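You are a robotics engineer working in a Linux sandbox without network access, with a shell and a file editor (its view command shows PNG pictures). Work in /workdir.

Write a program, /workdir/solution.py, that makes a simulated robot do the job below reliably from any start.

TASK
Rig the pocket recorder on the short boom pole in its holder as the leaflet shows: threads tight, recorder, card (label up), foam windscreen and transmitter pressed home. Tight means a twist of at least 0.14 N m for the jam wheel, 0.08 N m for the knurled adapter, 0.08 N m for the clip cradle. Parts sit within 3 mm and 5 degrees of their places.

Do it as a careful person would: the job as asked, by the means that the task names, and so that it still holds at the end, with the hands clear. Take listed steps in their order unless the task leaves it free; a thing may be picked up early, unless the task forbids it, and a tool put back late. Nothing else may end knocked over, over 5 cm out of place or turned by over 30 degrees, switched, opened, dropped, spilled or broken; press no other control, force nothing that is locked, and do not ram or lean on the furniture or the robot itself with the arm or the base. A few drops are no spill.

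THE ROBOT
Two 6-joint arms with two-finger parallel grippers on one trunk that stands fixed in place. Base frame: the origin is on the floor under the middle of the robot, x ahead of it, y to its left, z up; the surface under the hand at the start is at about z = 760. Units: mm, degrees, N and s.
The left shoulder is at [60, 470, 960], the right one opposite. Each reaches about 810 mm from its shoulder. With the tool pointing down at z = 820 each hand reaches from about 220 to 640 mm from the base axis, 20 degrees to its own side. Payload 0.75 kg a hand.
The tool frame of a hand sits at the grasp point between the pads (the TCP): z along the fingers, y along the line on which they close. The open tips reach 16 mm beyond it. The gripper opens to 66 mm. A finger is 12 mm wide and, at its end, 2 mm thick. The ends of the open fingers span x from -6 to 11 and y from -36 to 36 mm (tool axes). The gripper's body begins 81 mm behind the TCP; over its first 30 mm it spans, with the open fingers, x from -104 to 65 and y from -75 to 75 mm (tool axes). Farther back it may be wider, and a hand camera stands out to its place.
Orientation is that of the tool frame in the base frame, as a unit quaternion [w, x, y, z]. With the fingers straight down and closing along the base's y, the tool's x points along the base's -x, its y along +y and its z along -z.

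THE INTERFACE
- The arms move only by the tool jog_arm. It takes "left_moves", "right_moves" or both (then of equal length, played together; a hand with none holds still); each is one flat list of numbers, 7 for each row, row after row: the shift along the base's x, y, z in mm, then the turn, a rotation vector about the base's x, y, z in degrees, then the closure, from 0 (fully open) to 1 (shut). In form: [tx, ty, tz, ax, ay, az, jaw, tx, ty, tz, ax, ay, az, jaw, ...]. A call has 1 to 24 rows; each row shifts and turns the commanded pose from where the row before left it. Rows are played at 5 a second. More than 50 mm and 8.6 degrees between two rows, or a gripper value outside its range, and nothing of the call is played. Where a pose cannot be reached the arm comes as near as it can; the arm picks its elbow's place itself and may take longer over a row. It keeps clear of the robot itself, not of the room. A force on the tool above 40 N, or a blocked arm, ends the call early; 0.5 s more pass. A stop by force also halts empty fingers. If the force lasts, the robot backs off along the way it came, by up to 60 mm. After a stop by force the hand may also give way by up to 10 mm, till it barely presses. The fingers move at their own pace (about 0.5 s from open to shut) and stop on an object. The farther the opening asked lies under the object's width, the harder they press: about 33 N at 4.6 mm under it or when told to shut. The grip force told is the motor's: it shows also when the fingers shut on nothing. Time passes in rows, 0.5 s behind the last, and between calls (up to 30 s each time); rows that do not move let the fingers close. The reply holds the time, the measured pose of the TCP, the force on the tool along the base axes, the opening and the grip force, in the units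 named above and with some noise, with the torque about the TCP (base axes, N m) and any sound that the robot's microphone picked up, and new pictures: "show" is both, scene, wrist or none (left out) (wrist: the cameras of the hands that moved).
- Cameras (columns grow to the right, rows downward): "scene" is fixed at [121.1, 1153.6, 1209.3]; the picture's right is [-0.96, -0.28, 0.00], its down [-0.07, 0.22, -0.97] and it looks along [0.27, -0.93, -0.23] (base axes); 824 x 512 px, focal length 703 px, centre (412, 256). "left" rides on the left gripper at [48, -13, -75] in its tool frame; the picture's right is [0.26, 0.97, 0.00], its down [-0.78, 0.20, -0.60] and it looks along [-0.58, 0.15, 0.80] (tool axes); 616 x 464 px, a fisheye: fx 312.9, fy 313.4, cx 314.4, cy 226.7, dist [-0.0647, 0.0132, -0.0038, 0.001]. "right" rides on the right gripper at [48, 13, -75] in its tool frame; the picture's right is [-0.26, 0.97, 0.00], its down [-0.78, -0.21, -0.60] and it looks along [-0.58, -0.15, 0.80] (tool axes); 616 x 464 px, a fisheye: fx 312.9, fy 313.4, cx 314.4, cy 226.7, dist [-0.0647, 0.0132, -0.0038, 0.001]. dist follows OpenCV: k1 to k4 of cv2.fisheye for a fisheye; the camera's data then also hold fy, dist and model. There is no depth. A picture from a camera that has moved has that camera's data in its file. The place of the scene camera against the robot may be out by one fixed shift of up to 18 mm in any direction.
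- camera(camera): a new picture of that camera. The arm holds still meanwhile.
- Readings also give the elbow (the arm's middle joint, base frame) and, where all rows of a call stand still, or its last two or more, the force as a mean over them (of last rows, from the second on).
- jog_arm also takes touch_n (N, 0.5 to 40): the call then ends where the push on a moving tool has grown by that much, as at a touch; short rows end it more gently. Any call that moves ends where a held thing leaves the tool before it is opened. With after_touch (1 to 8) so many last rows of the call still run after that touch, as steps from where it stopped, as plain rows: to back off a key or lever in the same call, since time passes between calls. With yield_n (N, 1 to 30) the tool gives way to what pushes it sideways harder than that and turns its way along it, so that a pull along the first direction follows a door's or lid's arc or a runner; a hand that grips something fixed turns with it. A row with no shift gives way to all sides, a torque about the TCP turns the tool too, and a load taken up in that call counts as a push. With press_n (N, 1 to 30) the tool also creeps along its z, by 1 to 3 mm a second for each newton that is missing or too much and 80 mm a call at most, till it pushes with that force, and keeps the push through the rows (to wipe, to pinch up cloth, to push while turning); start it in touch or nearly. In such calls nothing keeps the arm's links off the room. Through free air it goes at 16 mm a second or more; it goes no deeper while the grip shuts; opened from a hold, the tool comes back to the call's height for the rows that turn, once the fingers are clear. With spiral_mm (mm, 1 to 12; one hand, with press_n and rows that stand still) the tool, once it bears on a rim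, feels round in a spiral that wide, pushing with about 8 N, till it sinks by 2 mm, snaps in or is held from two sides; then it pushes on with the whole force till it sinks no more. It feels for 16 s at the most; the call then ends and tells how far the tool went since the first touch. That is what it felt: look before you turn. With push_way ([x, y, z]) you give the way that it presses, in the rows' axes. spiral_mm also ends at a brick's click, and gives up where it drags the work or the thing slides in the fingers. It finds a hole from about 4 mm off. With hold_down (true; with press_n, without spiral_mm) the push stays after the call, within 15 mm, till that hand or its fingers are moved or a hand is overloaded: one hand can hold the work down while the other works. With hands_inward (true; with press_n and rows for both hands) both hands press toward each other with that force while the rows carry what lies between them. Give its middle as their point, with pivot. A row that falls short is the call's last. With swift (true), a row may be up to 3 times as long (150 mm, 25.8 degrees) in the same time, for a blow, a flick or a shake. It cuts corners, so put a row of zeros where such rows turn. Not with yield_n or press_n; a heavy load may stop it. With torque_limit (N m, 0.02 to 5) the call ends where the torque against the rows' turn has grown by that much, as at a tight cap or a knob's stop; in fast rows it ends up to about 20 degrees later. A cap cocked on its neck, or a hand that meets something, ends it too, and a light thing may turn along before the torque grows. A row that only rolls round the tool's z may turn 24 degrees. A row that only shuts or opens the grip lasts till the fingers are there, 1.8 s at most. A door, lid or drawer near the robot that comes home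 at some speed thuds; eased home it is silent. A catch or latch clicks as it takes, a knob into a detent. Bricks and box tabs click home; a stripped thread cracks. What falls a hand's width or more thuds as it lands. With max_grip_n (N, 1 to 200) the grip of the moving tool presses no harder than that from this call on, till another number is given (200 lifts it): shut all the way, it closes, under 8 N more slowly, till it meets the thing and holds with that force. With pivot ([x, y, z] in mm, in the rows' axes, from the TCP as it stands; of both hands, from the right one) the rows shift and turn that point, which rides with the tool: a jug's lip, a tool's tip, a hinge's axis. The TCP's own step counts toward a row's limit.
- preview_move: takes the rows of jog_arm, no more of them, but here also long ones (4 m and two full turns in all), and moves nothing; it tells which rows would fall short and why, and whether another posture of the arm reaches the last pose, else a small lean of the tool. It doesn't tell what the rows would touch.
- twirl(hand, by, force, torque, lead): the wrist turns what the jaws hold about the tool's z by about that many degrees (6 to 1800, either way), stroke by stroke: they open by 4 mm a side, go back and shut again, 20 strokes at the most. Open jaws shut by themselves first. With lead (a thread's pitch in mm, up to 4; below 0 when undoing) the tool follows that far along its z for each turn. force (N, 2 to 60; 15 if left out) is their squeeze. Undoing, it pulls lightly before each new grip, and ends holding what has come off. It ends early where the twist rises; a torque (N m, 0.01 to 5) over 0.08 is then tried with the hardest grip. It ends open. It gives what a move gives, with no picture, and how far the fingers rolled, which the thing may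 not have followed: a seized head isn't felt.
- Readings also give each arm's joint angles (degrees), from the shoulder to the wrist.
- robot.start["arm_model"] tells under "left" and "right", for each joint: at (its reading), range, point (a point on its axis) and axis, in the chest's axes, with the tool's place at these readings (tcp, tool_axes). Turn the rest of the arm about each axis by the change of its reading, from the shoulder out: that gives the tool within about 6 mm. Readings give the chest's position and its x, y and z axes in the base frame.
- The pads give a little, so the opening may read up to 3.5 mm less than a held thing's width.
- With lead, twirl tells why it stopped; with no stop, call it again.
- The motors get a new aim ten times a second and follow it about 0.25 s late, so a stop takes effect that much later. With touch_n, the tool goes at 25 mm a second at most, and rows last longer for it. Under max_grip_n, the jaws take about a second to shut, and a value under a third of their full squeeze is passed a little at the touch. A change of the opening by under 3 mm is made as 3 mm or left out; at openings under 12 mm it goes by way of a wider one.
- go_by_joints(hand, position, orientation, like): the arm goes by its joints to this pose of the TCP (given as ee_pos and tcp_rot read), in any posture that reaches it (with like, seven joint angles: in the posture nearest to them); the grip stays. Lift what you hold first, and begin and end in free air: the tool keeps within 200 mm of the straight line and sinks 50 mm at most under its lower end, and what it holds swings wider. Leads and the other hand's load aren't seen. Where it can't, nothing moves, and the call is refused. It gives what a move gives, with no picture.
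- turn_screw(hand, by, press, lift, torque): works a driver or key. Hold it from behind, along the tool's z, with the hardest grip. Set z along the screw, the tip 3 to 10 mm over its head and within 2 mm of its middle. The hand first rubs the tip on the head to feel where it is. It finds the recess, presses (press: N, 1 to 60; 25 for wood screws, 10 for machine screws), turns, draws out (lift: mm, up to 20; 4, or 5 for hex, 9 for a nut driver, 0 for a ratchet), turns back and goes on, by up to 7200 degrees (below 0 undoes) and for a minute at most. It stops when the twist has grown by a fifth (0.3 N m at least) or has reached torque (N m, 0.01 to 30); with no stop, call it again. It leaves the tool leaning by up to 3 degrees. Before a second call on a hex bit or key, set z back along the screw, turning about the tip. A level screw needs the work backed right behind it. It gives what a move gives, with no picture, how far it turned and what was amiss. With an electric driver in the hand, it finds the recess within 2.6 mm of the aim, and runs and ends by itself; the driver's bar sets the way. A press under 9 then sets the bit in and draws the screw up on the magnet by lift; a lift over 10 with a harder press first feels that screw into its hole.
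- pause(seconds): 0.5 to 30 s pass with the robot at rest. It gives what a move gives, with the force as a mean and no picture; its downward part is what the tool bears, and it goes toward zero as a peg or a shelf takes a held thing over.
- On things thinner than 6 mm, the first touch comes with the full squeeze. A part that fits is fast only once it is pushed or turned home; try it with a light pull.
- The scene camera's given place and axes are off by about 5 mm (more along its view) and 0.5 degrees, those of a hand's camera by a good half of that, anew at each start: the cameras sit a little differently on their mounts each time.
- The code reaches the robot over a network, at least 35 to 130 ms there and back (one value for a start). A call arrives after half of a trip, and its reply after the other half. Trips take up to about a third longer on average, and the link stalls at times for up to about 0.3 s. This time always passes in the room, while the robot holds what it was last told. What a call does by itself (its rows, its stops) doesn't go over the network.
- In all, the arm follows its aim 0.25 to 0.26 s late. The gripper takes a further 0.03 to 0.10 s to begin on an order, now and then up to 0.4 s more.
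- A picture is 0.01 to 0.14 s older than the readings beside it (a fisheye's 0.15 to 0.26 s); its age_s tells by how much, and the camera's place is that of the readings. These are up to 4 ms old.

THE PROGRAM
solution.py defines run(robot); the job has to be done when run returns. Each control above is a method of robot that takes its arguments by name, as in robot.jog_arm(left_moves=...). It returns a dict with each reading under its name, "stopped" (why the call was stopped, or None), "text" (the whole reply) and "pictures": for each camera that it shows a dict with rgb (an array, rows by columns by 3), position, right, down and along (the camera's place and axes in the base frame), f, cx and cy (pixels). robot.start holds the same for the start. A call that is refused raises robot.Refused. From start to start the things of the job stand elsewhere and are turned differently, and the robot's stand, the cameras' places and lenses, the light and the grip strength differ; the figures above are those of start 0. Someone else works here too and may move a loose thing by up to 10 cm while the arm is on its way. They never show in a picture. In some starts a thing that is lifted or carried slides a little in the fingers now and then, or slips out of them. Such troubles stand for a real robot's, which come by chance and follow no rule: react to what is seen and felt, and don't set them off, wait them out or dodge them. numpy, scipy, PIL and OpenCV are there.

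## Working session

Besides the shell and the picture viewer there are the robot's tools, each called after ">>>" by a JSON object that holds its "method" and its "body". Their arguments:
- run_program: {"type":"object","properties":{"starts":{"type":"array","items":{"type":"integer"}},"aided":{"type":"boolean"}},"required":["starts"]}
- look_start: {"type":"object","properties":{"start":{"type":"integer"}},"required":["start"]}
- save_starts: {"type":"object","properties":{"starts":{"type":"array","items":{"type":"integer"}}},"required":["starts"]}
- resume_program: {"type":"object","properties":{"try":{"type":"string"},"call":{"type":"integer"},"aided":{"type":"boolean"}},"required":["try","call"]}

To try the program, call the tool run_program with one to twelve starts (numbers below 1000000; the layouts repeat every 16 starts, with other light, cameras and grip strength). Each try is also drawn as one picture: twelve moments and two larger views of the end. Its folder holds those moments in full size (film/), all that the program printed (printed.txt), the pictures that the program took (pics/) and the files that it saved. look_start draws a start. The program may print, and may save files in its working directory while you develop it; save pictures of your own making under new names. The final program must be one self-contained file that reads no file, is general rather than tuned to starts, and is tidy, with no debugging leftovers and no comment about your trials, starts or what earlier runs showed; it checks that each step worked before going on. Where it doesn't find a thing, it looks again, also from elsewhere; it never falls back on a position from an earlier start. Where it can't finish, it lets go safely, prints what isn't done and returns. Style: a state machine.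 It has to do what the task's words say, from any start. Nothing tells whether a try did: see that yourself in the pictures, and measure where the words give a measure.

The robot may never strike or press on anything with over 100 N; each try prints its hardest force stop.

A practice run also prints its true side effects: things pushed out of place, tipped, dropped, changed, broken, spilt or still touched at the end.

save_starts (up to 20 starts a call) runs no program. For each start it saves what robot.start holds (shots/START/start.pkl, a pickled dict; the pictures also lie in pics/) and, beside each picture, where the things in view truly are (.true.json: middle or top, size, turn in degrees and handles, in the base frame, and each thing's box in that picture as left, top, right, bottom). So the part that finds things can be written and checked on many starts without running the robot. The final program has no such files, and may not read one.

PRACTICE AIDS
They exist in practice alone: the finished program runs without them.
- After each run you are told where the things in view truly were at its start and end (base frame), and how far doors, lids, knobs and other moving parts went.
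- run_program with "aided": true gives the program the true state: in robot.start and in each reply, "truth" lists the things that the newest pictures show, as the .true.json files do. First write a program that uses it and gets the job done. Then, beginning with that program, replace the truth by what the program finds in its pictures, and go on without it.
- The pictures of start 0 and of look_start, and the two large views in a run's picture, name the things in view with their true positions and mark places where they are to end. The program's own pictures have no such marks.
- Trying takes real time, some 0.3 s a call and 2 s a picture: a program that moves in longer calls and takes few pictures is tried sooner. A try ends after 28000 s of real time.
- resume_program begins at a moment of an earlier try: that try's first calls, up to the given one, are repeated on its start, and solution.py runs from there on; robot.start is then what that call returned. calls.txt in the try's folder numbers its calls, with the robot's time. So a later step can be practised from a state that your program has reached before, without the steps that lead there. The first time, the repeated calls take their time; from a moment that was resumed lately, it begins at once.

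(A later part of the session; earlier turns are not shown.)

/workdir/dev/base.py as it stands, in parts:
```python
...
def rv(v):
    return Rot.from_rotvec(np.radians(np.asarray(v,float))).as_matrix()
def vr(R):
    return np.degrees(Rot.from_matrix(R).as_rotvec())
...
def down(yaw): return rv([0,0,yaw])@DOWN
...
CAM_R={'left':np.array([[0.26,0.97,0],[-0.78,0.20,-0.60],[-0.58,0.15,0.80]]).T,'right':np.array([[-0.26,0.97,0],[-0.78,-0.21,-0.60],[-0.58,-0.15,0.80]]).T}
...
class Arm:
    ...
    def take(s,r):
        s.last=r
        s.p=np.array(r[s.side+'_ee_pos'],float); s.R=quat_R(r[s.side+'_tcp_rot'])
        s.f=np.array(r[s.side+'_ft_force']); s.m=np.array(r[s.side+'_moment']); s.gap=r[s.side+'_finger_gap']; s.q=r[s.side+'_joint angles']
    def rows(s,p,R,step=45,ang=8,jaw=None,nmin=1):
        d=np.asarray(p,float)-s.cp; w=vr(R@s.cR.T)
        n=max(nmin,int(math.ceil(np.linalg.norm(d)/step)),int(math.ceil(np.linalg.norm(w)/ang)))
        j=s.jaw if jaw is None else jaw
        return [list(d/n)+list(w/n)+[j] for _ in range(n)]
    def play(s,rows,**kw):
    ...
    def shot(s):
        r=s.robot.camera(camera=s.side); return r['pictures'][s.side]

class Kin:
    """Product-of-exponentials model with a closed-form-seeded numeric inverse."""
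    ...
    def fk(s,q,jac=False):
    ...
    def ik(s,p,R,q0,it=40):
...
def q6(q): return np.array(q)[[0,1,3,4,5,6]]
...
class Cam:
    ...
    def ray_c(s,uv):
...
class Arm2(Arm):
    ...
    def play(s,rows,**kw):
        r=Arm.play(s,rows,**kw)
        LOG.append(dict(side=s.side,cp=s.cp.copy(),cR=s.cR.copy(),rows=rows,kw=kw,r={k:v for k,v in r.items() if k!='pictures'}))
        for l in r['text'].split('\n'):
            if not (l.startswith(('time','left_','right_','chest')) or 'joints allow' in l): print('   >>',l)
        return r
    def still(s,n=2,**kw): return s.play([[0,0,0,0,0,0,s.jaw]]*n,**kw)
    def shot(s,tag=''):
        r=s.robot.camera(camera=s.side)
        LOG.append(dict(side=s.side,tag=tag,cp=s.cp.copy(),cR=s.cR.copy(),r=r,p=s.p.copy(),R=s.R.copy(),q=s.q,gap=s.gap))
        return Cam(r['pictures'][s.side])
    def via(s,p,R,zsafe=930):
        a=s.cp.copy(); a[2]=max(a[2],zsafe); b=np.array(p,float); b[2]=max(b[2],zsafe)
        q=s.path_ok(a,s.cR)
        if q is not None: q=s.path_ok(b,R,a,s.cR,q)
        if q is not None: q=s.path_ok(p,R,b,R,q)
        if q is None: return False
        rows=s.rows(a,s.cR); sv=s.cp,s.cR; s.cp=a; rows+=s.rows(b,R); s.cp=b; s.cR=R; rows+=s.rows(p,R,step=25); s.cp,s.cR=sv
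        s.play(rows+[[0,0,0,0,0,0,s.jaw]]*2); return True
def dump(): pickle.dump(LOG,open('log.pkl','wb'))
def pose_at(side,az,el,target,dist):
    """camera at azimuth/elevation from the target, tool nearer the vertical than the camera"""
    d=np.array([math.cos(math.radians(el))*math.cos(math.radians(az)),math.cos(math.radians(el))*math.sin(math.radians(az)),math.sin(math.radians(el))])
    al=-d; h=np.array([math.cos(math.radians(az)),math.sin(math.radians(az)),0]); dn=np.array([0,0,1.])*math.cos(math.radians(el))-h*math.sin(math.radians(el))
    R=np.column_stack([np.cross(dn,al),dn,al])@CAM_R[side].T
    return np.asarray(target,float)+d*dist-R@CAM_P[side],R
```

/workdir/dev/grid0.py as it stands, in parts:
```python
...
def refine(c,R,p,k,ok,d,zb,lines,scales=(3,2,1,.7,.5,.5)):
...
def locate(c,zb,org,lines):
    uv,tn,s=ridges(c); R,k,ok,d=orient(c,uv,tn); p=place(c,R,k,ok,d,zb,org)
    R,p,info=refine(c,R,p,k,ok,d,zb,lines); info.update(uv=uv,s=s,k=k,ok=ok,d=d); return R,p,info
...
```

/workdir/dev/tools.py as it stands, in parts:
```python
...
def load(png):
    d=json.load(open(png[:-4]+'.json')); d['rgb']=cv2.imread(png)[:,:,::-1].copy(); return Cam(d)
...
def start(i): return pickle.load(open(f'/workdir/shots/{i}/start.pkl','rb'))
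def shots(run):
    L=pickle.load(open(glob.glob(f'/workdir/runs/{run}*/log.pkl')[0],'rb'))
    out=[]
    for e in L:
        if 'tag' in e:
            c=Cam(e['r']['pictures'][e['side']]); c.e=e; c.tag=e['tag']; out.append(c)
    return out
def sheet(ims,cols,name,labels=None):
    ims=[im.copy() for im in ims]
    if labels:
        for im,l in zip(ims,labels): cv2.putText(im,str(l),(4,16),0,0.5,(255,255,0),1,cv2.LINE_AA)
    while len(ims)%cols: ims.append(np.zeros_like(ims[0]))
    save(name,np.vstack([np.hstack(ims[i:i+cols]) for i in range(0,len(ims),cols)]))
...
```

View /tmp/a.png

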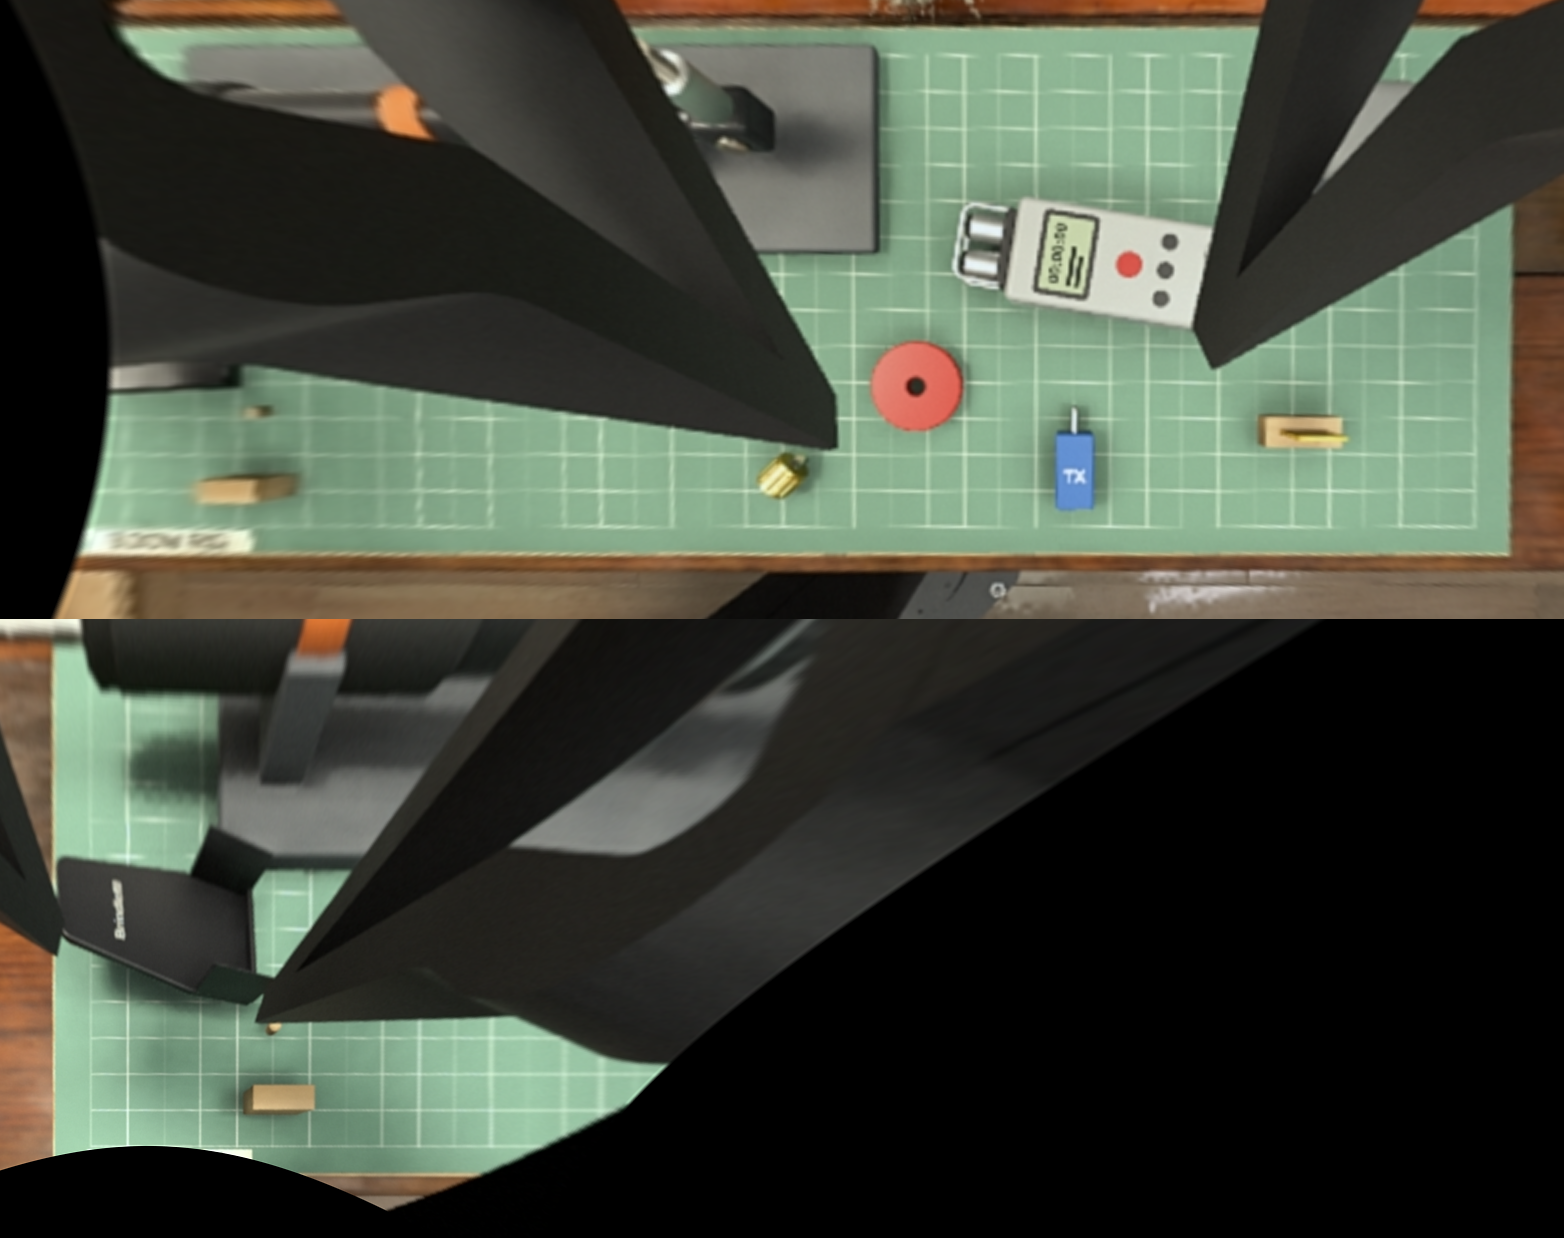

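```bash
cd /workdir/dev; cat > grid1.py <<'EOF'
from grid0 import *
S=shots('004'); b=np.array([363,-150.])
lines=[b[0]+np.arange(-130,131,20.),b[1]+np.arange(-380,381,20.)]
off={'right':np.array([0,-3.5,-5]),'left':np.array([0,1,1.])}
D=[]
for c in S:
    c.p0=c.p.copy(); c.p=c.p+off[c.e['side']]
    R,p,I=locate(c,771,b+[10,0],lines); D.append([R,p,I])
for it in range(8):
    acc=[[[] for _ in l] for l in lines]
    for c,dd in zip(S,D):
        I=dd[2]; R,p,J=refine(c,dd[0],dd[1],I['k'],I['ok'],I['d'],771,lines,scales=(1.5,1,1) if it<3 else (.7,.5)); I.update(J); dd[0]=R; dd[1]=p
        near=np.linalg.norm(I['X']-p,axis=1)<230
        for a in (0,1):
            for j in range(len(lines[a])):
                m=I['good']&near&(I['ax']==a)&(I['I']==j)&(np.abs(I['res'])<1.5); acc[a][j]+=list(I['res'][m])
    for a in (0,1):
        d=np.array([np.median(v) if len(v)>30 else 0 for v in acc[a]]); lines[a]=lines[a]+d
        nom=b[a]+np.arange(len(d))*20-(len(d)-1)*10; n=np.array([len(v)>30 for v in acc[a]])
        lines[a][n]-=np.polyval(np.polyfit(nom[n],(lines[a]-nom)[n],1),nom[n])
for a in (0,1):
    print(np.round(lines[a]-b[a],2).tolist()); print([len(v) for v in acc[a]]); print([round(float(np.std(v)),2) if v else 0 for v in acc[a]])
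for c,(R,p,I) in zip(S,D):
    inl=I['good']&(np.abs(I['e'])<1)
    print(c.tag.ljust(22),np.round(p-c.p0,1),np.round(vr(R@c.R.T),2),len(I['e']),round(inl.mean(),2),round(I['e'][inl].std(),2))
pickle.dump((lines,D),open('/tmp/g1.pkl','wb'))
ims=[]
for i in (0,5,27,33):
    c=S[i]; R,p,I=D[i]; im=cv2.resize(c.rgb,None,fx=1.25,fy=1.25)
    for uv,e,g in zip(I['uv'],I['e'],I['good']):
        col=(255,0,255) if not g else (int(np.clip(128+e*128,0,255)),0,int(np.clip(128-e*128,0,255)))
        cv2.circle(im,(int(uv[0]*1.25+.5),int(uv[1]*1.25+.5)),1,col,-1)
    ims.append(im)
sheet(ims,2,'/tmp/a.png')
EOF
python3 grid1.py
```

```text
[-129.79, -109.93, -90.02, -70.06, -50.09, -30.12, -10.08, 9.89, 30.01, 49.96, 70.04, 90.12, 110.08, 130.0]
[7533, 7964, 7881, 6308, 6463, 6438, 5393, 4564, 2548, 2762, 1845, 1692, 1532, 1286]
[0.13, 0.11, 0.13, 0.16, 0.17, 0.2, 0.24, 0.25, 0.25, 0.35, 0.33, 0.36, 0.38, 0.38]
[-380.35, -360.7, -340.29, -319.92, -300.33, -279.91, -260.3, -239.95, -219.61, -200.04, -179.74, -160.13, -139.82, -119.53, -100.02, -79.69, -60.14, -39.82, -19.48, 0.1, 20.44, 40.02, 60.36, 80.74, 100.27, 120.66, 140.0, 159.67, 179.75, 199.35, 219.69, 239.32, 259.66, 279.94, 299.64, 320.01, 339.66, 360.04, 380.5]
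[1612, 1253, 2908, 2414, 3023, 2991, 1572, 4690, 2810, 3507, 2620, 702, 2848, 2439, 2970, 2459, 981, 2394, 1563, 1581, 1527, 429, 1176, 794, 693, 397, 0, 91, 143, 252, 318, 114, 533, 536, 590, 853, 127, 1363, 1393]
[0.19, 0.2, 0.17, 0.19, 0.14, 0.13, 0.25, 0.16, 0.2, 0.17, 0.25, 0.41, 0.2, 0.23, 0.19, 0.16, 0.15, 0.13, 0.25, 0.12, 0.13, 0.16, 0.18, 0.29, 0.21, 0.18, 0, 0.41, 0.2, 0.1, 0.07, 0.13, 0.11, 0.32, 0.15, 0.17, 0.23, 0.13, 0.16]
board 180 85 300       [ -6.1 -24.4  -1.4] [ 1.94  0.23 -1.26] 4316 0.7 0.4
wheel 180 85 135       [-4.7 -3.  -3.3] [ 1.4   0.41 -2.07] 6195 0.8 0.33
wheel 180 45 135       [-2.1 -4.3 -6.5] [ 0.85  0.68 -2.11] 5273 0.81 0.26
adapter 180 85 135     [-4.9 -2.4 -3.2] [ 1.12  0.56 -2.06] 4978 0.77 0.28
adapter 180 45 135     [-2.1 -3.7 -6.5] [ 0.63  1.   -2.01] 4055 0.67 0.31
adapter 240 45 135     [ 0.1 -3.6 -6.9] [ 0.61  0.6  -2.15] 6080 0.87 0.23
adapter 120 45 135     [-3.5 -1.9 -6.3] [ 0.91  0.98 -1.83] 5327 0.83 0.23
adapter 142 35 135     [-2.8 -4.2 -7.3] [ 0.64  1.15 -1.8 ] 3959 0.72 0.23
adapter 232 35 135     [ 1.1 -3.5 -4.6] [ 0.49  0.62 -2.23] 5443 0.84 0.21
adapter 300 45 135     [ 2.1 -1.8 -6.6] [ 0.76  0.59 -2.05] 4694 0.81 0.35
recorder 180 85 160    [-3.7 -3.9 -3.6] [ 1.67  0.5  -1.84] 7328 0.7 0.31
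recorder 180 45 160    [-2.5 -4.  -5.9] [ 1.25  0.34 -2.05] 5918 0.82 0.29
recorder 240 45 160    [ 0.3 -3.9 -6. ] [ 1.08 -0.09 -2.08] 5782 0.86 0.27
recorder 120 45 160    [-3.3 -2.6 -4.6] [ 1.67  0.59 -1.95] 5279 0.78 0.35
recorder 270 35 180    [ 3.  -3.  -5.5] [ 1.13 -0.38 -2.17] 4372 0.82 0.3
recorder 180 30 170    [-1.9 -5.3 -6.7] [ 0.96  0.69 -2.11] 5284 0.84 0.27
recorder 330 40 170    [ 3.6 -0.5 -6. ] [ 1.45 -0.06 -1.81] 5182 0.81 0.34
tx 180 85 135          [-5.3 -2.8 -3.7] [ 1.29  0.28 -2.22] 5008 0.71 0.28
tx 180 45 135          [-3.1 -4.  -6.4] [ 0.86  0.55 -2.26] 3770 0.71 0.25
tx 240 45 135          [-0.6 -3.7 -6.6] [ 0.78  0.09 -2.32] 6011 0.85 0.23
tx 120 45 135          [-4.4 -2.6 -5.9] [ 1.13  0.48 -2.04] 4413 0.85 0.25
tx 280 40 135          [ 1.  -2.4 -6.1] [ 0.77 -0.21 -2.34] 4346 0.82 0.28
card 180 85 145        [-6.  -2.9 -4.3] [ 1.45 -0.16 -2.1 ] 4789 0.76 0.29
card 180 45 145        [-3.  -3.4 -6.5] [ 1.29 -0.07 -2.14] 3779 0.78 0.25
card 240 45 145        [-0.6 -4.1 -6.7] [ 1.03 -0.57 -2.25] 5855 0.87 0.21
card 120 45 145        [-4.9 -2.2 -5.2] [ 1.51  0.18 -1.89] 4732 0.84 0.24
card 290 40 145        [ 1.6 -2.7 -6.1] [ 1.01 -0.73 -2.23] 5412 0.85 0.28
foam 180 85 160        [-2.6 -4.9 -3.9] [ 1.77  0.18 -1.55] 4610 0.78 0.34
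foam 180 45 160        [-1.9 -4.7 -6. ] [ 1.46 -0.43 -1.98] 3570 0.81 0.29
foam 240 45 160        [ 1.5 -5.1 -6. ] [ 1.19 -0.55 -1.99] 4755 0.86 0.23
foam 120 45 160        [-1.7 -3.1 -4.4] [ 1.95  0.33 -1.99] 4993 0.86 0.33
foam 180 28 180        [-0.3 -5.5 -6.2] [ 1.2  -0.32 -2.23] 3697 0.84 0.26
stud 180 85 140        [-0.6 -4.3 -2.8] [ 1.69  1.43 -0.84] 6242 0.81 0.38
stud 180 40 140        [-0.8 -4.  -5.9] [ 1.3   0.97 -1.31] 3675 0.79 0.35
stud 240 35 140        [ 4.  -2.6 -4.6] [ 1.09  0.78 -1.52] 2712 0.88 0.2
stud 270 30 140        [ 5.1 -1.2 -4.4] [ 1.23  0.41 -1.58] 2327 0.81 0.26
stud 200 15 150        [ 2.6 -5.5 -6.9] [ 0.87  0.99 -1.67] 2756 0.81 0.24
cradle 180 85 160      [-0.4 -0.2  0.8] [ 1.56 -0.76 -1.79] 2822 0.78 0.31
cradle 180 45 160      [0.1 0.6 1.3] [ 1.4  -1.15 -1.91] 3008 0.84 0.22
cradle 240 45 160      [0.2 1.2 0.6] [ 1.31 -1.29 -1.69] 3087 0.85 0.21
cradle 120 45 160      [-0.9  0.3  3. ] [ 1.52 -0.97 -1.86] 2928 0.81 0.29
cradle 90 35 160       [-1.1  0.6  3.2] [ 1.34 -0.45 -2.11] 2959 0.71 0.31
cradle 180 30 160      [ 0.6 -0.   1.7] [ 1.21 -1.22 -1.94] 2829 0.8 0.22
cradle 60 40 160       [-0.4  0.3  3.7] [ 1.55 -0.45 -1.96] 3350 0.73 0.31
```

View /tmp/a.png

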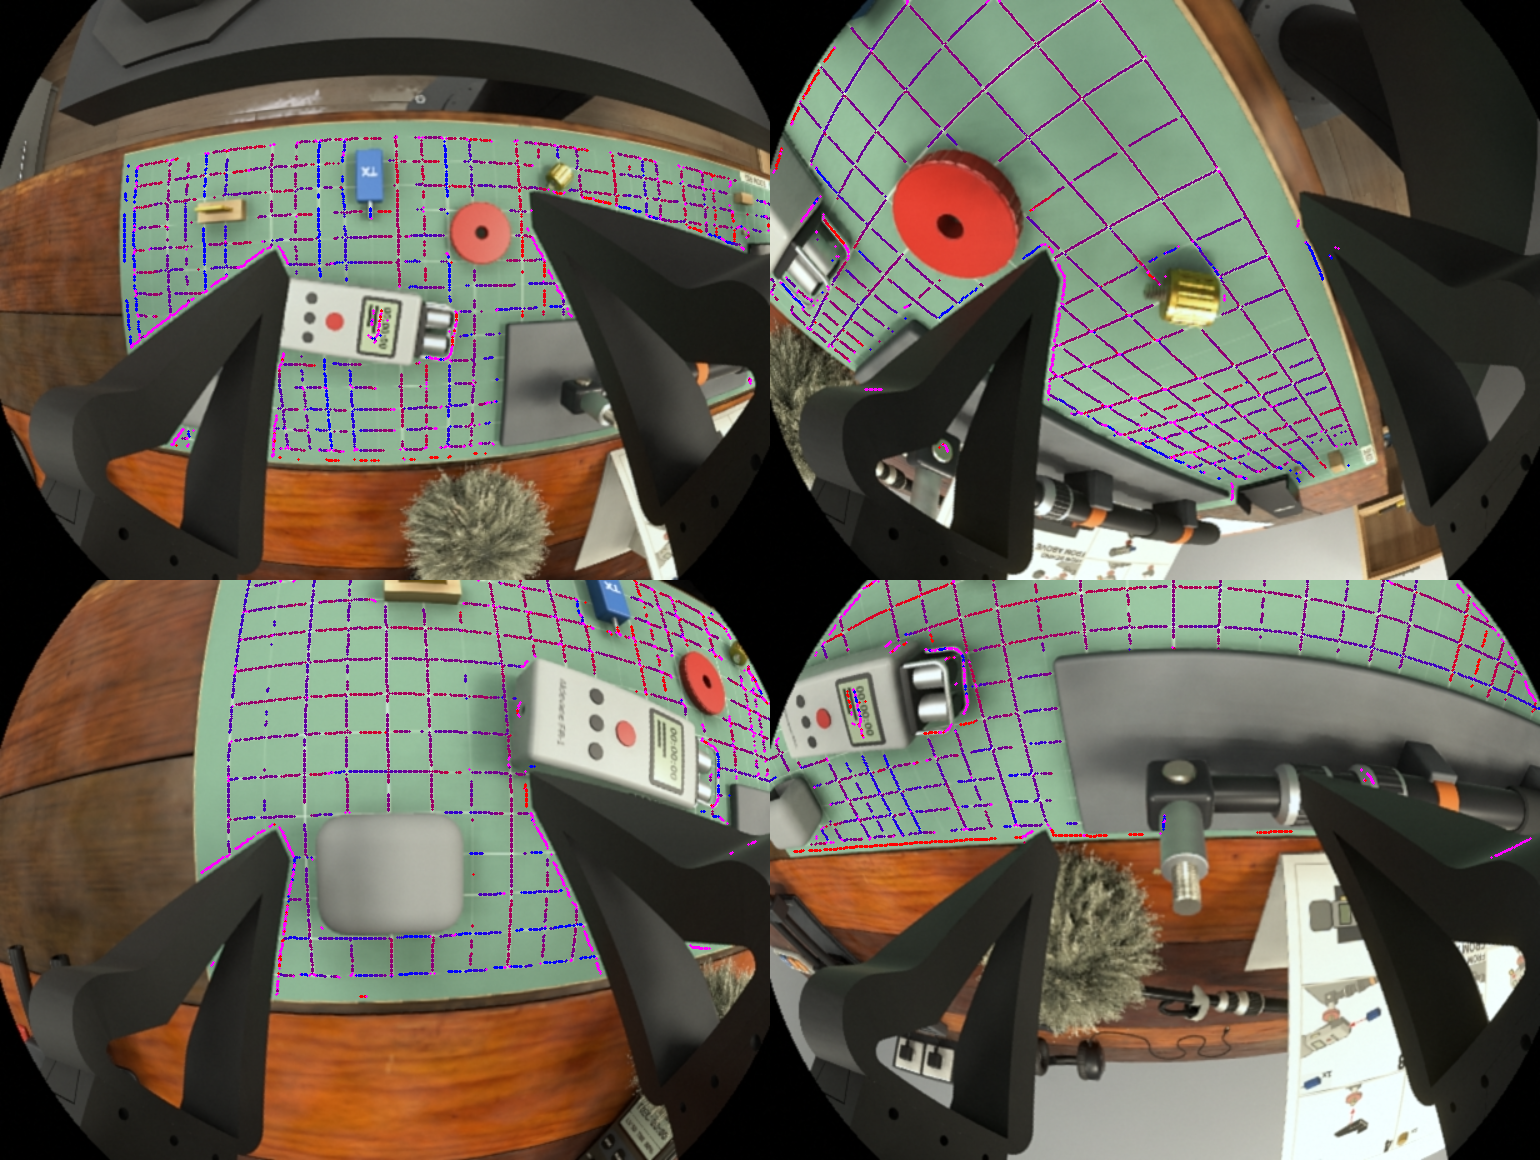

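```bash
cd /workdir/dev; cat > grid2.py <<'EOF'
from grid0 import *
import scipy.sparse as sp, scipy.sparse.linalg as spl
S=shots('004'); b=np.array([363,-150.])
lines,D=pickle.load(open('/tmp/g1.pkl','rb'))
D[0][1]=D[0][1]+[0,20,0]
nom=[b[0]+np.arange(-130,131,20.),b[1]+np.arange(-380,381,20.)]
lines=[n.copy() for n in nom]
intr={s:np.zeros(6) for s in ('left','right')}
import copy
def withi(c,v):
    c=copy.copy(c); c.fx=c.fx+v[0]; c.fy=c.fy+v[0]+v[1]; c.cx=c.cx+v[2]; c.cy=c.cy+v[3]; c.k=c.k+np.array([v[4],v[5],0,0])/100; return c
N=6*len(S)+53+12
for it in range(12):
    H=np.zeros((N,N)); g=np.zeros(N); es=[]
    for n,(c,dd) in enumerate(zip(S,D)):
        R,p,I=dd; sd=c.e['side']; d=withi(c,intr[sd]).ray_c(I['uv']); k=I['k']; zb=771
        Dw=d@R.T; t=(zb-p[2])/Dw[:,2]; X=p+Dw*t[:,None]
        good=I['ok']&(Dw[:,2]<-0.25)&(np.abs(X[:,0]-b[0])<133)&(np.abs(X[:,1]-b[1])<383)
        ax=1-k; idx=np.arange(len(d)); x=X[idx,ax]; L=np.zeros(len(d)); Ii=np.zeros(len(d),int)
        for a in (0,1):
            m=ax==a; j=np.abs(x[m,None]-lines[a][None]).argmin(1); L[m]=lines[a][j]; Ii[m]=j+14*a
        A=np.eye(3)[ax]*(p[2]-zb); A[:,2]=L-p[ax]; nA=np.linalg.norm(A,axis=1); Nn=A/nA[:,None]; e=(Nn*Dw).sum(1)*313
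        J=np.zeros((len(d),6+53+6)); J[:,3:6]=np.cross(Dw,Nn)*313; J[idx,ax]=-Dw[:,2]/nA*313; J[:,2]=Dw[idx,ax]/nA*313
        J[idx,6+Ii]=Dw[:,2]/nA*313
        for q in range(6):
            v=intr[sd].copy(); v[q]+=.01; J[:,59+q]=((Nn*(withi(c,v).ray_c(I['uv'])@R.T)).sum(1)*313-e)/.01
        w=good/(1+(e/(1.5 if it<3 else .6))**2)**2
        cols=np.r_[6*n+np.arange(6),6*len(S)+np.arange(53),6*len(S)+53+(sd=='left')*6+np.arange(6)]
        H[np.ix_(cols,cols)]+=(J*w[:,None]).T@J; g[cols]+=(J*w[:,None]).T@e; es+=list(e[good&(np.abs(e)<1)])
    o=6*len(S); dl=np.r_[lines[0]-nom[0],lines[1]-nom[1]]
    H[o:o+53,o:o+53]+=np.eye(53)*5; g[o:o+53]+=5*dl
    for sl,x in ((slice(0,14),nom[0]-b[0]),(slice(14,53),nom[1]-b[1])):
        v=np.zeros(53); v[sl]=1; H[o:o+53,o:o+53]+=1e4*np.outer(v,v); g[o:o+53]+=1e4*v*(v@dl)
    v=np.zeros(53); v[14:]=(nom[1]-b[1])/380; H[o:o+53,o:o+53]+=1e4*np.outer(v,v); g[o:o+53]+=1e4*v*(v@dl)
    dx=-np.linalg.solve(H+1e-3*np.eye(N),g)
    for n,dd in enumerate(D): dd[1]=dd[1]+dx[6*n:6*n+3]; dd[0]=cv2.Rodrigues(dx[6*n+3:6*n+6])[0]@dd[0]
    lines[0]=lines[0]+dx[o:o+14]; lines[1]=lines[1]+dx[o+14:o+53]; intr['right']+=dx[o+53:o+59]; intr['left']+=dx[o+59:]
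    print(it,np.std(es),len(es),np.round(intr['right'],2),np.round(intr['left'],2))
for a in (0,1): print(np.round(lines[a]-nom[a],2).tolist())
pickle.dump((lines,D,intr),open('/tmp/g2.pkl','wb'))
EOF
python3 grid2.py
```

```text
0 0.40819147928973754 151936 [ 0.59  0.03  0.64 -0.   -0.14  0.04] [ 0.54  0.01  1.15  0.28 -0.3   0.22]
1 0.21554948478287472 160284 [ 0.7   0.05  0.71  0.01 -0.19  0.07] [ 0.49 -0.06  1.19  0.32 -0.38  0.28]
2 0.21323982750601841 160326 [ 0.71  0.05  0.71  0.01 -0.2   0.07] [ 0.47 -0.07  1.19  0.32 -0.39  0.29]
3 0.21329548398188053 160334 [ 0.72  0.04  0.71  0.02 -0.2   0.08] [ 0.48 -0.15  1.19  0.41 -0.31  0.23]
4 0.21305652444960438 160280 [ 0.72  0.04  0.71  0.03 -0.2   0.08] [ 0.5  -0.18  1.18  0.44 -0.28  0.2 ]
5 0.21313272475433223 160263 [ 0.72  0.04  0.71  0.03 -0.2   0.08] [ 0.51 -0.18  1.18  0.45 -0.27  0.2 ]
6 0.21319768632136396 160258 [ 0.72  0.05  0.71  0.03 -0.2   0.08] [ 0.51 -0.18  1.18  0.46 -0.26  0.19]
7 0.21321311545187382 160253 [ 0.72  0.05  0.71  0.03 -0.2   0.08] [ 0.51 -0.18  1.18  0.46 -0.26  0.19]
8 0.21324897667901868 160251 [ 0.72  0.05  0.71  0.03 -0.2   0.08] [ 0.52 -0.18  1.18  0.46 -0.26  0.19]
9 0.21329279883502025 160251 [ 0.72  0.05  0.71  0.03 -0.2   0.08] [ 0.52 -0.18  1.18  0.46 -0.26  0.19]
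10 0.21331573758886813 160250 [ 0.72  0.05  0.71  0.03 -0.2   0.08] [ 0.52 -0.18  1.18  0.46 -0.26  0.19]
11 0.2133468000946979 160250 [ 0.72  0.05  0.71  0.03 -0.2   0.08] [ 0.52 -0.18  1.18  0.46 -0.26  0.19]
[1.21, 1.0, 0.82, 0.66, 0.47, 0.26, 0.11, -0.12, -0.25, -0.48, -0.65, -0.81, -0.99, -1.22]
[0.19, -0.29, 0.02, 0.31, -0.15, 0.16, -0.32, -0.03, 0.28, -0.2, 0.08, -0.32, 0.02, 0.3, -0.2, 0.12, -0.31, -0.01, 0.28, -0.16, 0.17, -0.24, 0.06, 0.38, -0.13, 0.16, -0.01, 0.21, 0.26, -0.33, 0.01, -0.34, -0.05, 0.22, -0.18, 0.12, -0.33, -0.05, 0.3]
```

```bash
cd /workdir/dev; cat > arm0.py <<'EOF'
from grid0 import *
from scipy.optimize import least_squares
S=shots('004'); lines,D,intr=pickle.load(open('/tmp/g2.pkl','rb'))
s=start(10)
np.set_printoptions(linewidth=200,suppress=True)
for side in ['right']:
    K=Kin(s['arm_model'][side],s['chest position'])
    idx=[i for i,c in enumerate(S) if c.e['side']==side]
    M=[]
    for i in idx:
        c=S[i]; q=q6(c.e['q']); p,R=K.fk(q)
        M.append(np.r_[R.T@(c.p-p),vr(R.T@c.R@CAM_R[side].T),p-c.e['p'],vr(R@c.e['R'].T)])
    M=np.array(M); print('mount',M.mean(0).round(2),M.std(0).round(2))
    mp=M.mean(0)[:3]; mR=rv(M.mean(0)[3:6])@CAM_R[side]
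    Q=[]
    for i in idx:
        c=S[i]; R,p,_=D[i]
        Rt=R@mR.T; pt=p-Rt@mp; Rr=c.R@mR.T; pr=c.p-Rr@mp
        qt,e=K.ik(pt,Rt,q6(c.e['q'])); qr,e=K.ik(pr,Rr,q6(c.e['q'])); qc,e=K.ik(c.e['cp'],c.e['cR'],q6(c.e['q']))
        Q.append((qr,qt))
        print(c.tag.ljust(20),qr.round(0),(qt-qr).round(2),(pt-pr).round(1),vr(Rr.T@Rt).round(2),(qr-qc).round(2))
    def res(x,mode):
        out=[]
        for i,(qr,qt) in zip(idx,Q):
            R,p,_=D[i]
            _,_,J,P=K.fk(qr,True)
            pp,RR=K.fk(qr+x[:6]+mode*x[12:18]*J[2]/500)
            pc=pp+RR@(mp+x[6:9]); Rc=RR@rv(x[9:12])@mR
            out.append(np.r_[pc-p,vr(Rc@R.T)*4])
        return np.r_[np.ravel(out),x*0.01]
    for mode in (0,1):
        r=least_squares(res,np.zeros(18),args=(mode,)); print(r.x.round(2)); E=r.fun[:-18].reshape(-1,6); E[:,3:]/=4; print(E.std(0).round(2))
EOF
python3 arm0.py
```

```text
mount [ 48.46  12.7  -75.73   0.08   0.13  -0.17  -0.08   0.1   -0.26  -0.01   0.     0.01] [0.56 0.35 0.31 0.04 0.05 0.04 0.21 0.27 0.19 0.05 0.05 0.06]
board 180 85 300     [ 24.  14.  93.  13. 103.   9.] [-1.08 -0.86  1.99  2.01 -1.19 -0.78] [-4.3 -0.9 -2.3] [-2.57  0.05 -0.03] [ 0.4  -0.67  1.01  0.31 -0.24  0.64]
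wheel 180 85 135     [ 35.  29. 103.  18.  75.  11.] [-0.86 -0.33  1.89  2.27 -1.6  -0.85] [-4.2 -0.8 -3.3] [-2.46  0.14  1.  ] [-0.16 -1.09  1.34  0.2  -0.85  0.2 ]
wheel 180 45 135     [ 53.  12. 130. -13.  33.  48.] [-0.99  0.44  1.43  1.42 -2.13  0.17] [-2.1 -5.5 -7.2] [-0.8   0.62  2.15] [ 0.29 -0.49  0.55 -0.59 -0.66  0.68]
adapter 180 85 135   [ 46.  30. 100.  23.  74.  20.] [-0.61 -0.43  2.02  2.34 -1.69 -0.74] [-4.5 -0.8 -2.9] [-2.31  0.38  1.08] [ 0.11 -0.9   1.34 -0.23 -1.15  0.19]
adapter 180 45 135   [ 66.  16. 122. -12.  39.  60.] [-0.67  0.31  1.46  1.5  -1.98  0.37] [-2.5 -5.  -7.4] [-0.71  0.93  2.  ] [ 0.17 -0.68  0.52 -0.18 -0.4   0.3 ]
adapter 240 45 135   [ 55.  12. 129.   2.  30. -22.] [-1.32  0.77  0.83  2.22 -1.67 -1.1 ] [ 2.2 -4.3 -6.6] [-0.7  -0.43  2.18] [-0.42 -0.75  0.47  1.41 -0.25 -1.81]
adapter 120 45 135   [ 65.  25. 106.  -9.  55. 115.] [-0.2   0.28  1.27  1.67 -1.82  0.67] [-5.1 -1.8 -7.6] [0.41 1.47 1.67] [ 0.07 -0.07 -0.3  -0.83  1.1   0.33]
adapter 142 35 135   [ 71.  26. 109. -22.  54. 109.] [-0.41  0.3   1.46  1.39 -1.86  0.87] [-4.3 -5.3 -8.8] [0.41 1.52 1.58] [ 0.03  0.08 -0.19 -0.69  0.49  0.2 ]
adapter 232 35 135   [ 58.   8. 137.  -5.  16.  -5.] [-1.39  0.59  0.61  2.52 -1.28 -1.42] [ 3.5 -4.9 -4.5] [-0.28 -0.06  2.31] [-0.17 -1.78  0.07  3.09  1.16 -3.67]
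adapter 300 45 135   [ 47.  17. 120.  13.  42. -98.] [-0.99  1.08  0.    1.91 -1.18 -0.59] [ 3.7  0.1 -6. ] [ 0.46 -1.02  1.99] [-0.5  -1.04  0.04  1.1   1.84 -1.39]
recorder 180 85 160  [ 19.  25. 100.  10.  85.   0.] [-1.21 -0.42  1.79  2.02 -1.41 -0.88] [-4.1 -1.4 -3.5] [-2.59 -0.26  0.61] [-0.09 -1.16  0.46  0.01  0.23 -0.02]
recorder 180 45 160  [ 30.   1. 137.  -7.  35.  20.] [-1.56  0.35  1.31  2.24 -2.   -1.16] [-2.1 -4.7 -6.3] [-1.19  0.15  2.15] [-0.65 -1.72  0.27  0.92  0.7  -1.88]
recorder 240 45 160  [ 13.   3. 134.  11.  38. -70.] [-1.65  1.07  0.29  2.49 -1.35 -1.72] [ 2.7 -3.8 -5.6] [-0.14 -1.19  2.07] [-0.55 -1.05 -0.74  1.01  2.21 -1.07]
recorder 120 45 160  [ 37.  12. 120. -12.  49.  90.] [-0.6   0.08  1.53  1.75 -2.02  0.28] [-5.  -1.5 -7. ] [-0.36  1.52  1.82] [-0.32 -1.21 -0.29 -0.47  1.34 -0.28]
recorder 270 35 180  [  -1.   10.  126.   25.   48. -124.] [-1.04  1.36 -0.31  2.3  -1.04 -1.03] [ 5.8 -1.7 -5. ] [ 1.2  -1.    1.85] [-0.51 -0.49 -1.26 -0.55  2.76  0.37]
recorder 180 30 170  [ 40.  -2. 149. -47.  21.  68.] [-1.8   0.91  1.17 -1.71 -2.2   2.75] [-1.7 -7.2 -7.7] [-0.37  0.7   2.26] [-0.07 -1.6  -0.11  1.32  0.81 -1.85]
recorder 330 40 170  [  11.   24.  102.    9.   66. -159.] [-0.62  0.91 -0.11  1.97 -1.21 -0.25] [ 3.5  2.4 -5.6] [ 1.92 -0.2   1.31] [-0.27 -0.71 -0.65 -0.47  2.67  0.35]
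tx 180 85 135        [ 27.  18. 121.  15.  70.   3.] [-1.12 -0.23  1.76  2.15 -1.55 -0.98] [-4.7 -0.9 -3.6] [-2.43 -0.15  1.13] [-0.33 -1.71  0.32 -0.11  0.55  0.02]
tx 180 45 135        [ 47.  -2. 148. -13.  28.  42.] [-1.3   0.6   1.51  1.29 -2.46  0.03] [-2.8 -5.4 -6.8] [-0.81  0.41  2.26] [ 0.14 -2.6   0.68  0.5   1.23 -1.08]
tx 240 45 135        [ 29.  -4. 150.  10.  27. -55.] [-1.98  1.32  0.54  2.97 -1.82 -2.52] [ 2.2 -4.2 -6. ] [-0.23 -0.74  2.28] [-0.99 -2.49  0.08  0.8   2.43 -1.49]
tx 120 45 135        [ 50.   7. 135. -13.  42. 104.] [-0.33  0.35  1.49  1.44 -2.21  0.81] [-5.7 -2.2 -7. ] [-0.04  1.29  1.98] [ 0.14 -2.09  0.28 -0.56  1.71 -0.32]
tx 280 40 135        [  18.    3.  143.   25.   35. -118.] [-1.24  1.52 -0.01  2.67 -1.5  -1.63] [ 4.6 -1.2 -5.7] [ 0.9  -0.71  2.14] [-1.08 -1.53 -0.67 -0.27  3.35 -0.7 ]
card 180 85 145      [  7.  11. 126.   4.  74. -10.] [-1.58 -0.04  1.41  1.8  -1.39 -1.06] [-4.6 -0.6 -4.5] [-2.43 -0.58  0.93] [-0.16 -2.07  0.69  0.08  0.65 -0.38]
card 180 45 145      [ 13. -17. 158.  -3.  30.  -0.] [-2.69  1.07  1.16  3.03 -2.54 -3.06] [-1.9 -4.  -6.6] [-1.09 -0.3   2.22] [-1.13 -3.   -0.16  1.83  2.34 -3.46]
card 240 45 145      [ -7.  -9. 151.  14.  36. -94.] [-2.08  1.81  0.11  2.83 -1.78 -2.53] [ 3.  -3.8 -5.9] [ 0.38 -1.17  2.13] [-0.91 -1.35 -1.07  0.38  3.25 -1.19]
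card 120 45 145      [ 28.  -6. 147. -14.  39.  83.] [-0.93  0.27  1.6   1.64 -2.41 -0.02] [-5.6 -1.3 -6.9] [-0.61  1.29  1.92] [ 0.16 -2.28 -0.1  -0.12  2.08 -0.59]
card 290 40 145      [ -11.    3.  137.   16.   48. -148.] [-0.96  1.57 -0.19  2.31 -1.56 -0.97] [ 5.1 -0.4 -6. ] [ 1.58 -0.5   1.82] [-0.54 -1.05 -1.21 -0.62  3.49 -0.05]
foam 180 85 160      [  2.  32.  87.   1.  92. -13.] [-1.37 -0.23  1.42  1.91 -1.24 -0.87] [-3.5 -2.1 -4.4] [-2.52 -0.71  0.29] [-0.01 -1.1   0.37  0.19  0.25 -0.55]
foam 180 45 160      [  3.   4. 131.  -0.  37. -12.] [-1.82  0.66  0.77  2.75 -1.65 -1.9 ] [-0.9 -4.8 -6. ] [-1.22 -0.52  2.15] [-0.52 -1.27  0.07  1.03  0.96 -1.63]
foam 240 45 160      [ -9.  12. 120.  12.  46. -92.] [-1.41  1.29 -0.29  2.34 -0.96 -1.28] [ 3.6 -4.2 -5.8] [ 0.29 -1.48  1.9 ] [-0.33 -0.24 -0.85  0.62  1.8  -0.96]
foam 120 45 160      [ 15.  12. 119. -12.  47.  68.] [-1.05  0.1   1.43  2.06 -2.01 -0.39] [-4.1 -1.6 -7. ] [-0.95  1.4   1.87] [ 0.1  -0.95 -0.01 -0.64  0.79  0.23]
foam 180 28 180      [  5.  -3. 149. -11.   9.  -0.] [-2.21  1.42  0.39  6.89 -2.14 -6.3 ] [ 0.6 -7.2 -6.2] [-0.22 -0.2   2.48] [-0.33 -1.05 -0.15  6.44  0.69 -7.22]
stud 180 85 140      [ 34.  52.  42.  18. 112.  22.] [-0.8  -1.75  4.16  1.9  -2.42 -1.  ] [-3.4 -2.1 -2.2] [-2.38  0.51 -0.26] [ 0.09  0.03  0.2  -0.1   0.07  0.04]
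stud 180 40 140      [ 47.  21.  96. -12.  55.  38.] [-0.99 -0.17  1.59  1.98 -1.71 -0.31] [-1.5 -4.3 -7. ] [-1.37  0.89  1.6 ] [-0.32 -0.49 -0.07  0.06  0.43 -0.76]
stud 240 35 140      [ 35.  16. 105.  12.  44. -48.] [-1.25  0.59  0.41  2.43 -1.05 -1.17] [ 4.1 -3.1 -4.8] [-0.53 -1.09  1.94] [-0.45 -0.51 -0.81  0.9   1.72 -1.04]
stud 270 30 140      [ 27.  22.  98.  27.  53. -94.] [-0.95  0.98 -0.24  2.14 -0.71 -0.77] [ 6.  -0.5 -4. ] [ 0.56 -1.41  1.66] [-0.37 -0.24 -0.83  0.54  2.3  -0.56]
stud 200 15 150      [ 51.  11. 124. -62.  21.  70.] [-1.45  0.65  0.64 -0.27 -1.39  1.6 ] [ 3.1 -7.5 -8. ] [-0.19  0.87  2.09] [-0.58 -0.75 -0.04  0.9  -0.3  -1.64]
[-0.85 -0.07  0.34  1.96 -0.5  -1.37  2.87 -2.1   5.13 -0.13  0.01  1.04  0.    0.    0.    0.    0.    0.  ]
[0.68 0.66 0.53 0.09 0.09 0.03]
[-0.85 -0.07  0.47  1.95 -0.52 -1.32  2.94 -2.12  4.99 -0.13  0.02  0.99 -0.   -0.03  0.33  0.69 -0.01  5.47]
[0.69 0.61 0.5  0.09 0.08 0.05]
```

```bash
cd /workdir/dev; cat > e3.py <<'EOF'
def run(robot):
    np.set_printoptions(linewidth=200,suppress=True,precision=2)
    L=Arm2(robot,'left'); R=Arm2(robot,'right')
    L.via(np.array([330,250,980.]),down(0))
    R.via(np.array([400,-250,900.]),down(30))
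    q0,_=R.K.ik(R.cp,R.cR,q6(R.q)); print(q0)
    def meas():
        q,_=R.K.ik(R.p,R.R,q6(R.q)); return q
    for j in range(6):
        qs=[]; st=[.2,.2,.2,.4,.4,.4][j]
        seq=list(range(1,9))+list(range(7,-9,-1))+list(range(-7,1))
        for k in seq:
            q=q0.copy(); q[j]+=k*st; p,Rm=R.K.fk(q); R.play(R.rows(p,Rm)); qs.append(meas()-q0)
        qs=np.array(qs)
        print('joint',j); print(np.array(seq)*st); print(qs[:,j]); print(' others range',np.ptp(qs,axis=0))
    for i in range(4):
        r=robot.pause(seconds=1.0); R.take(r); print('pause',R.p-R.cp,R.f,R.m)
    for A in (L,R):
        p,Rm=pose_at(A.side,180,70,[330,-150+(250 if A is L else -250),771],170); A.via(p,Rm)
        for jaw in [0,.2,.4,.6,.8,.9,1]:
            A.jaw=jaw; A.still(3); print(jaw,A.gap,A.last[A.side+'_finger_force']); A.shot(f'jaw {jaw}')
    dump()
EOF
cat base.py e3.py > ../solution.py
```

```text
(no output)
```

>>> {"method": "run_program", "body": {"starts": [10]}}

```text
start 10: the program ran to its end; ended at 193 s after 228 calls; force stops 0; side effects: none; picture: runs/005_start10/film.png
truly, at the start (base frame, mm): jam wheel middle [312.0, -226.0, 776.0], turned -165.0 degrees; knurled adapter middle [267.0, -158.0, 780.0], turned 52.0 degrees; clip cradle middle [338.0, 187.0, 791.0], turned 3.0 degrees; pocket recorder middle [373.0, -333.0, 786.0], turned -9.0 degrees; recorder card middle [288.0, -430.0, 789.0], turned -90.0 degrees; foam windscreen middle [438.0, -450.0, 792.0], turned -90.0 degrees; plug-in transmitter middle [275.0, -310.0, 779.0], turned -90.0 degrees; short boom pole middle [438.0, 8.0, 821.0], turned -180.0 degrees; work board middle [363.0, -150.0, 773.0], turned -90.0 degrees; fur windscreen middle [565.0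, -225.0, 812.0], turned 11.0 degrees; leaflet middle [625.0, 139.0, 893.0], turned -89.0 degrees; level rocker middle [639.0, -258.0, 837.0], turned to -0.0 degrees (shut 0.0, open 8.0)
truly, at the end (base frame, mm): jam wheel middle [312.0, -226.0, 776.0], turned -165.0 degrees; knurled adapter middle [267.0, -158.0, 780.0], turned 52.0 degrees; clip cradle middle [338.0, 187.0, 791.0], turned 3.0 degrees; pocket recorder middle [373.0, -333.0, 786.0], turned -9.0 degrees; recorder card middle [288.0, -430.0, 789.0], turned -90.0 degrees; foam windscreen middle [438.0, -450.0, 792.0], turned -90.0 degrees; plug-in transmitter middle [275.0, -310.0, 779.0], turned -90.0 degrees; short boom pole middle [438.0, 8.0, 821.0], turned -180.0 degrees; work board middle [363.0, -150.0, 773.0], turned -90.0 degrees; leaflet middle [625.0, 139.0, 893.0], turned -89.0 degrees; fur windscreen middle [565.0, -225.0, 812.0], turned 11.0 degrees; level rocker middle [639.0, -258.0, 837.0], turned to -0.0 degrees (shut 0.0, open 8.0); audio recorder middle [654.0, -258.0, 801.0], turned 11.0 degrees; record key middle [661.0, -281.0, 821.0], slid to -0.0 (shut 0.0, open 1.0); play key middle [661.0, -281.0, 801.0], slid to -0.0 (shut 0.0, open 1.0); stop key middle [660.0, -281.0, 781.0], slid to -0.0 (shut 0.0, open 1.0)
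truly, parts that move: level rocker turns from 0 (shut) to 8 (open) degrees: -0 at the start, -0 to -0 on the way, -0 at the end; card flap turns from 0 (shut) to 140 (open) degrees: 0.9 at the start, 0.9 to 0.9 on the way, 0.9 at the end; record key slides from 0 (shut) to 1 (open) mm: -0 at the start, -0 to -0 on the way, -0 at the end; play key slides from 0 (shut) to 1 (open) mm: -0 at the start, -0 to -0 on the way, -0 at the end; stop key slides from 0 (shut) to 1 (open) mm: -0 at the start, -0 to -0 on the way, -0 at the end
0.43 0.68 0.5  1.07 0.55]
joint 1
[ 0.2  0.4  0.6  0.8  1.   1.2  1.4  1.6  1.4  1.2  1.   0.8  0.6  0.4  0.2  0.  -0.2 -0.4 -0.6 -0.8 -1.  -1.2 -1.4 -1.6 -1.4 -1.2 -1.  -0.8 -0.6 -0.4 -0.2  0. ]
[-0.01 -0.02 -0.    0.45  0.6   0.61  1.23  1.34  1.35  1.36  1.36  1.38  1.36  1.31  1.29  0.89  0.66  0.37  0.32 -0.   -0.06 -0.09 -0.38 -0.39 -0.45 -0.47 -0.49 -0.55 -0.51 -0.54 -0.48 -0.32]
 others range [0.16 1.93 0.26 0.57 0.69 0.62]
joint 2
[ 0.2  0.4  0.6  0.8  1.   1.2  1.4  1.6  1.4  1.2  1.   0.8  0.6  0.4  0.2  0.  -0.2 -0.4 -0.6 -0.8 -1.  -1.2 -1.4 -1.6 -1.4 -1.2 -1.  -0.8 -0.6 -0.4 -0.2  0. ]
[ 0.56  0.67  0.78  1.07  1.4   1.42  1.4   2.01  1.96  2.    1.97  2.01  1.63  1.62  1.11  0.98  1.03  0.92  0.91  0.42  0.36  0.23 -0.41 -0.66 -0.72 -0.68 -0.67 -0.41 -0.43 -0.14  0.09  0.15]
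 others range [0.11 0.35 2.73 0.45 0.79 0.34]
joint 3
[ 0.4  0.8  1.2  1.6  2.   2.4  2.8  3.2  2.8  2.4  2.   1.6  1.2  0.8  0.4  0.  -0.4 -0.8 -1.2 -1.6 -2.  -2.4 -2.8 -3.2 -2.8 -2.4 -2.  -1.6 -1.2 -0.8 -0.4  0. ]
[ 0.65  1.05  1.46  1.87  2.27  2.68  2.96  3.37  3.37  2.76  2.76  2.15  2.03  1.54  0.73  0.77  0.15 -0.17 -0.21 -0.99 -1.51 -1.51 -1.95 -2.69 -2.81 -2.08 -1.59 -0.98 -0.98 -0.45 -0.37 -0.01]
 others range [0.12 0.12 0.26 6.18 0.63 0.36]
joint 4
[ 0.4  0.8  1.2  1.6  2.   2.4  2.8  3.2  2.8  2.4  2.   1.6  1.2  0.8  0.4  0.  -0.4 -0.8 -1.2 -1.6 -2.  -2.4 -2.8 -3.2 -2.8 -2.4 -2.  -1.6 -1.2 -0.8 -0.4  0. ]
[ 0.09  0.35  1.02  1.04  1.64  1.94  2.4   3.2   2.59  2.3   1.74  1.75  1.17  0.86  0.1  -0.45 -0.58 -0.9  -1.27 -1.87 -2.3  -2.32 -2.76 -3.24 -3.37 -2.57 -2.55 -2.16 -1.59 -0.94 -0.95 -0.4 ]
 others range [0.09 0.16 0.18 0.41 6.57 0.27]
joint 5
[ 0.4  0.8  1.2  1.6  2.   2.4  2.8  3.2  2.8  2.4  2.   1.6  1.2  0.8  0.4  0.  -0.4 -0.8 -1.2 -1.6 -2.  -2.4 -2.8 -3.2 -2.8 -2.4 -2.  -1.6 -1.2 -0.8 -0.4  0. ]
[-0.34 -0.2   0.06  0.74  0.96  1.65  1.78  2.43  2.35  2.2   2.08  1.39  1.39  0.99  0.24  0.18 -0.34 -0.8  -1.05 -1.58 -2.05 -2.3  -2.63 -3.03 -3.28 -2.91 -2.57 -2.41 -2.01 -1.94 -1.33 -0.75]
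 others range [0.13 0.13 0.3  0.48 0.61 5.72]
pause [-2.09 -0.6  -2.5 ] [-0.5 -0.2  0.3] [-0.02 -0.03  0.06]
pause [-2.09 -0.7  -2.6 ] [-1.3 -0.7 -0.1] [-0.03 -0.02  0.07]
pause [-2.09 -0.7  -2.6 ] [-0.3 -0.3  0.3] [-0.01 -0.02  0.07]
pause [-2.09 -0.7  -2.6 ] [ 0.1 -0.7  0.2] [-0.05 -0.01  0.07]
0 66.1 0.0
0.2 52.8 0.1
0.4 39.9 0.0
0.6 25.9 0.0
0.8 12.9 0.1
0.9 5.9 0.0
1 0.0 22.9
0 66.1 0.0
0.2 52.8 0.1
0.4 39.9 0.2
0.6 25.9 0.2
0.8 12.9 0.0
0.9 5.9 0.0
1 0.0 22.8
```

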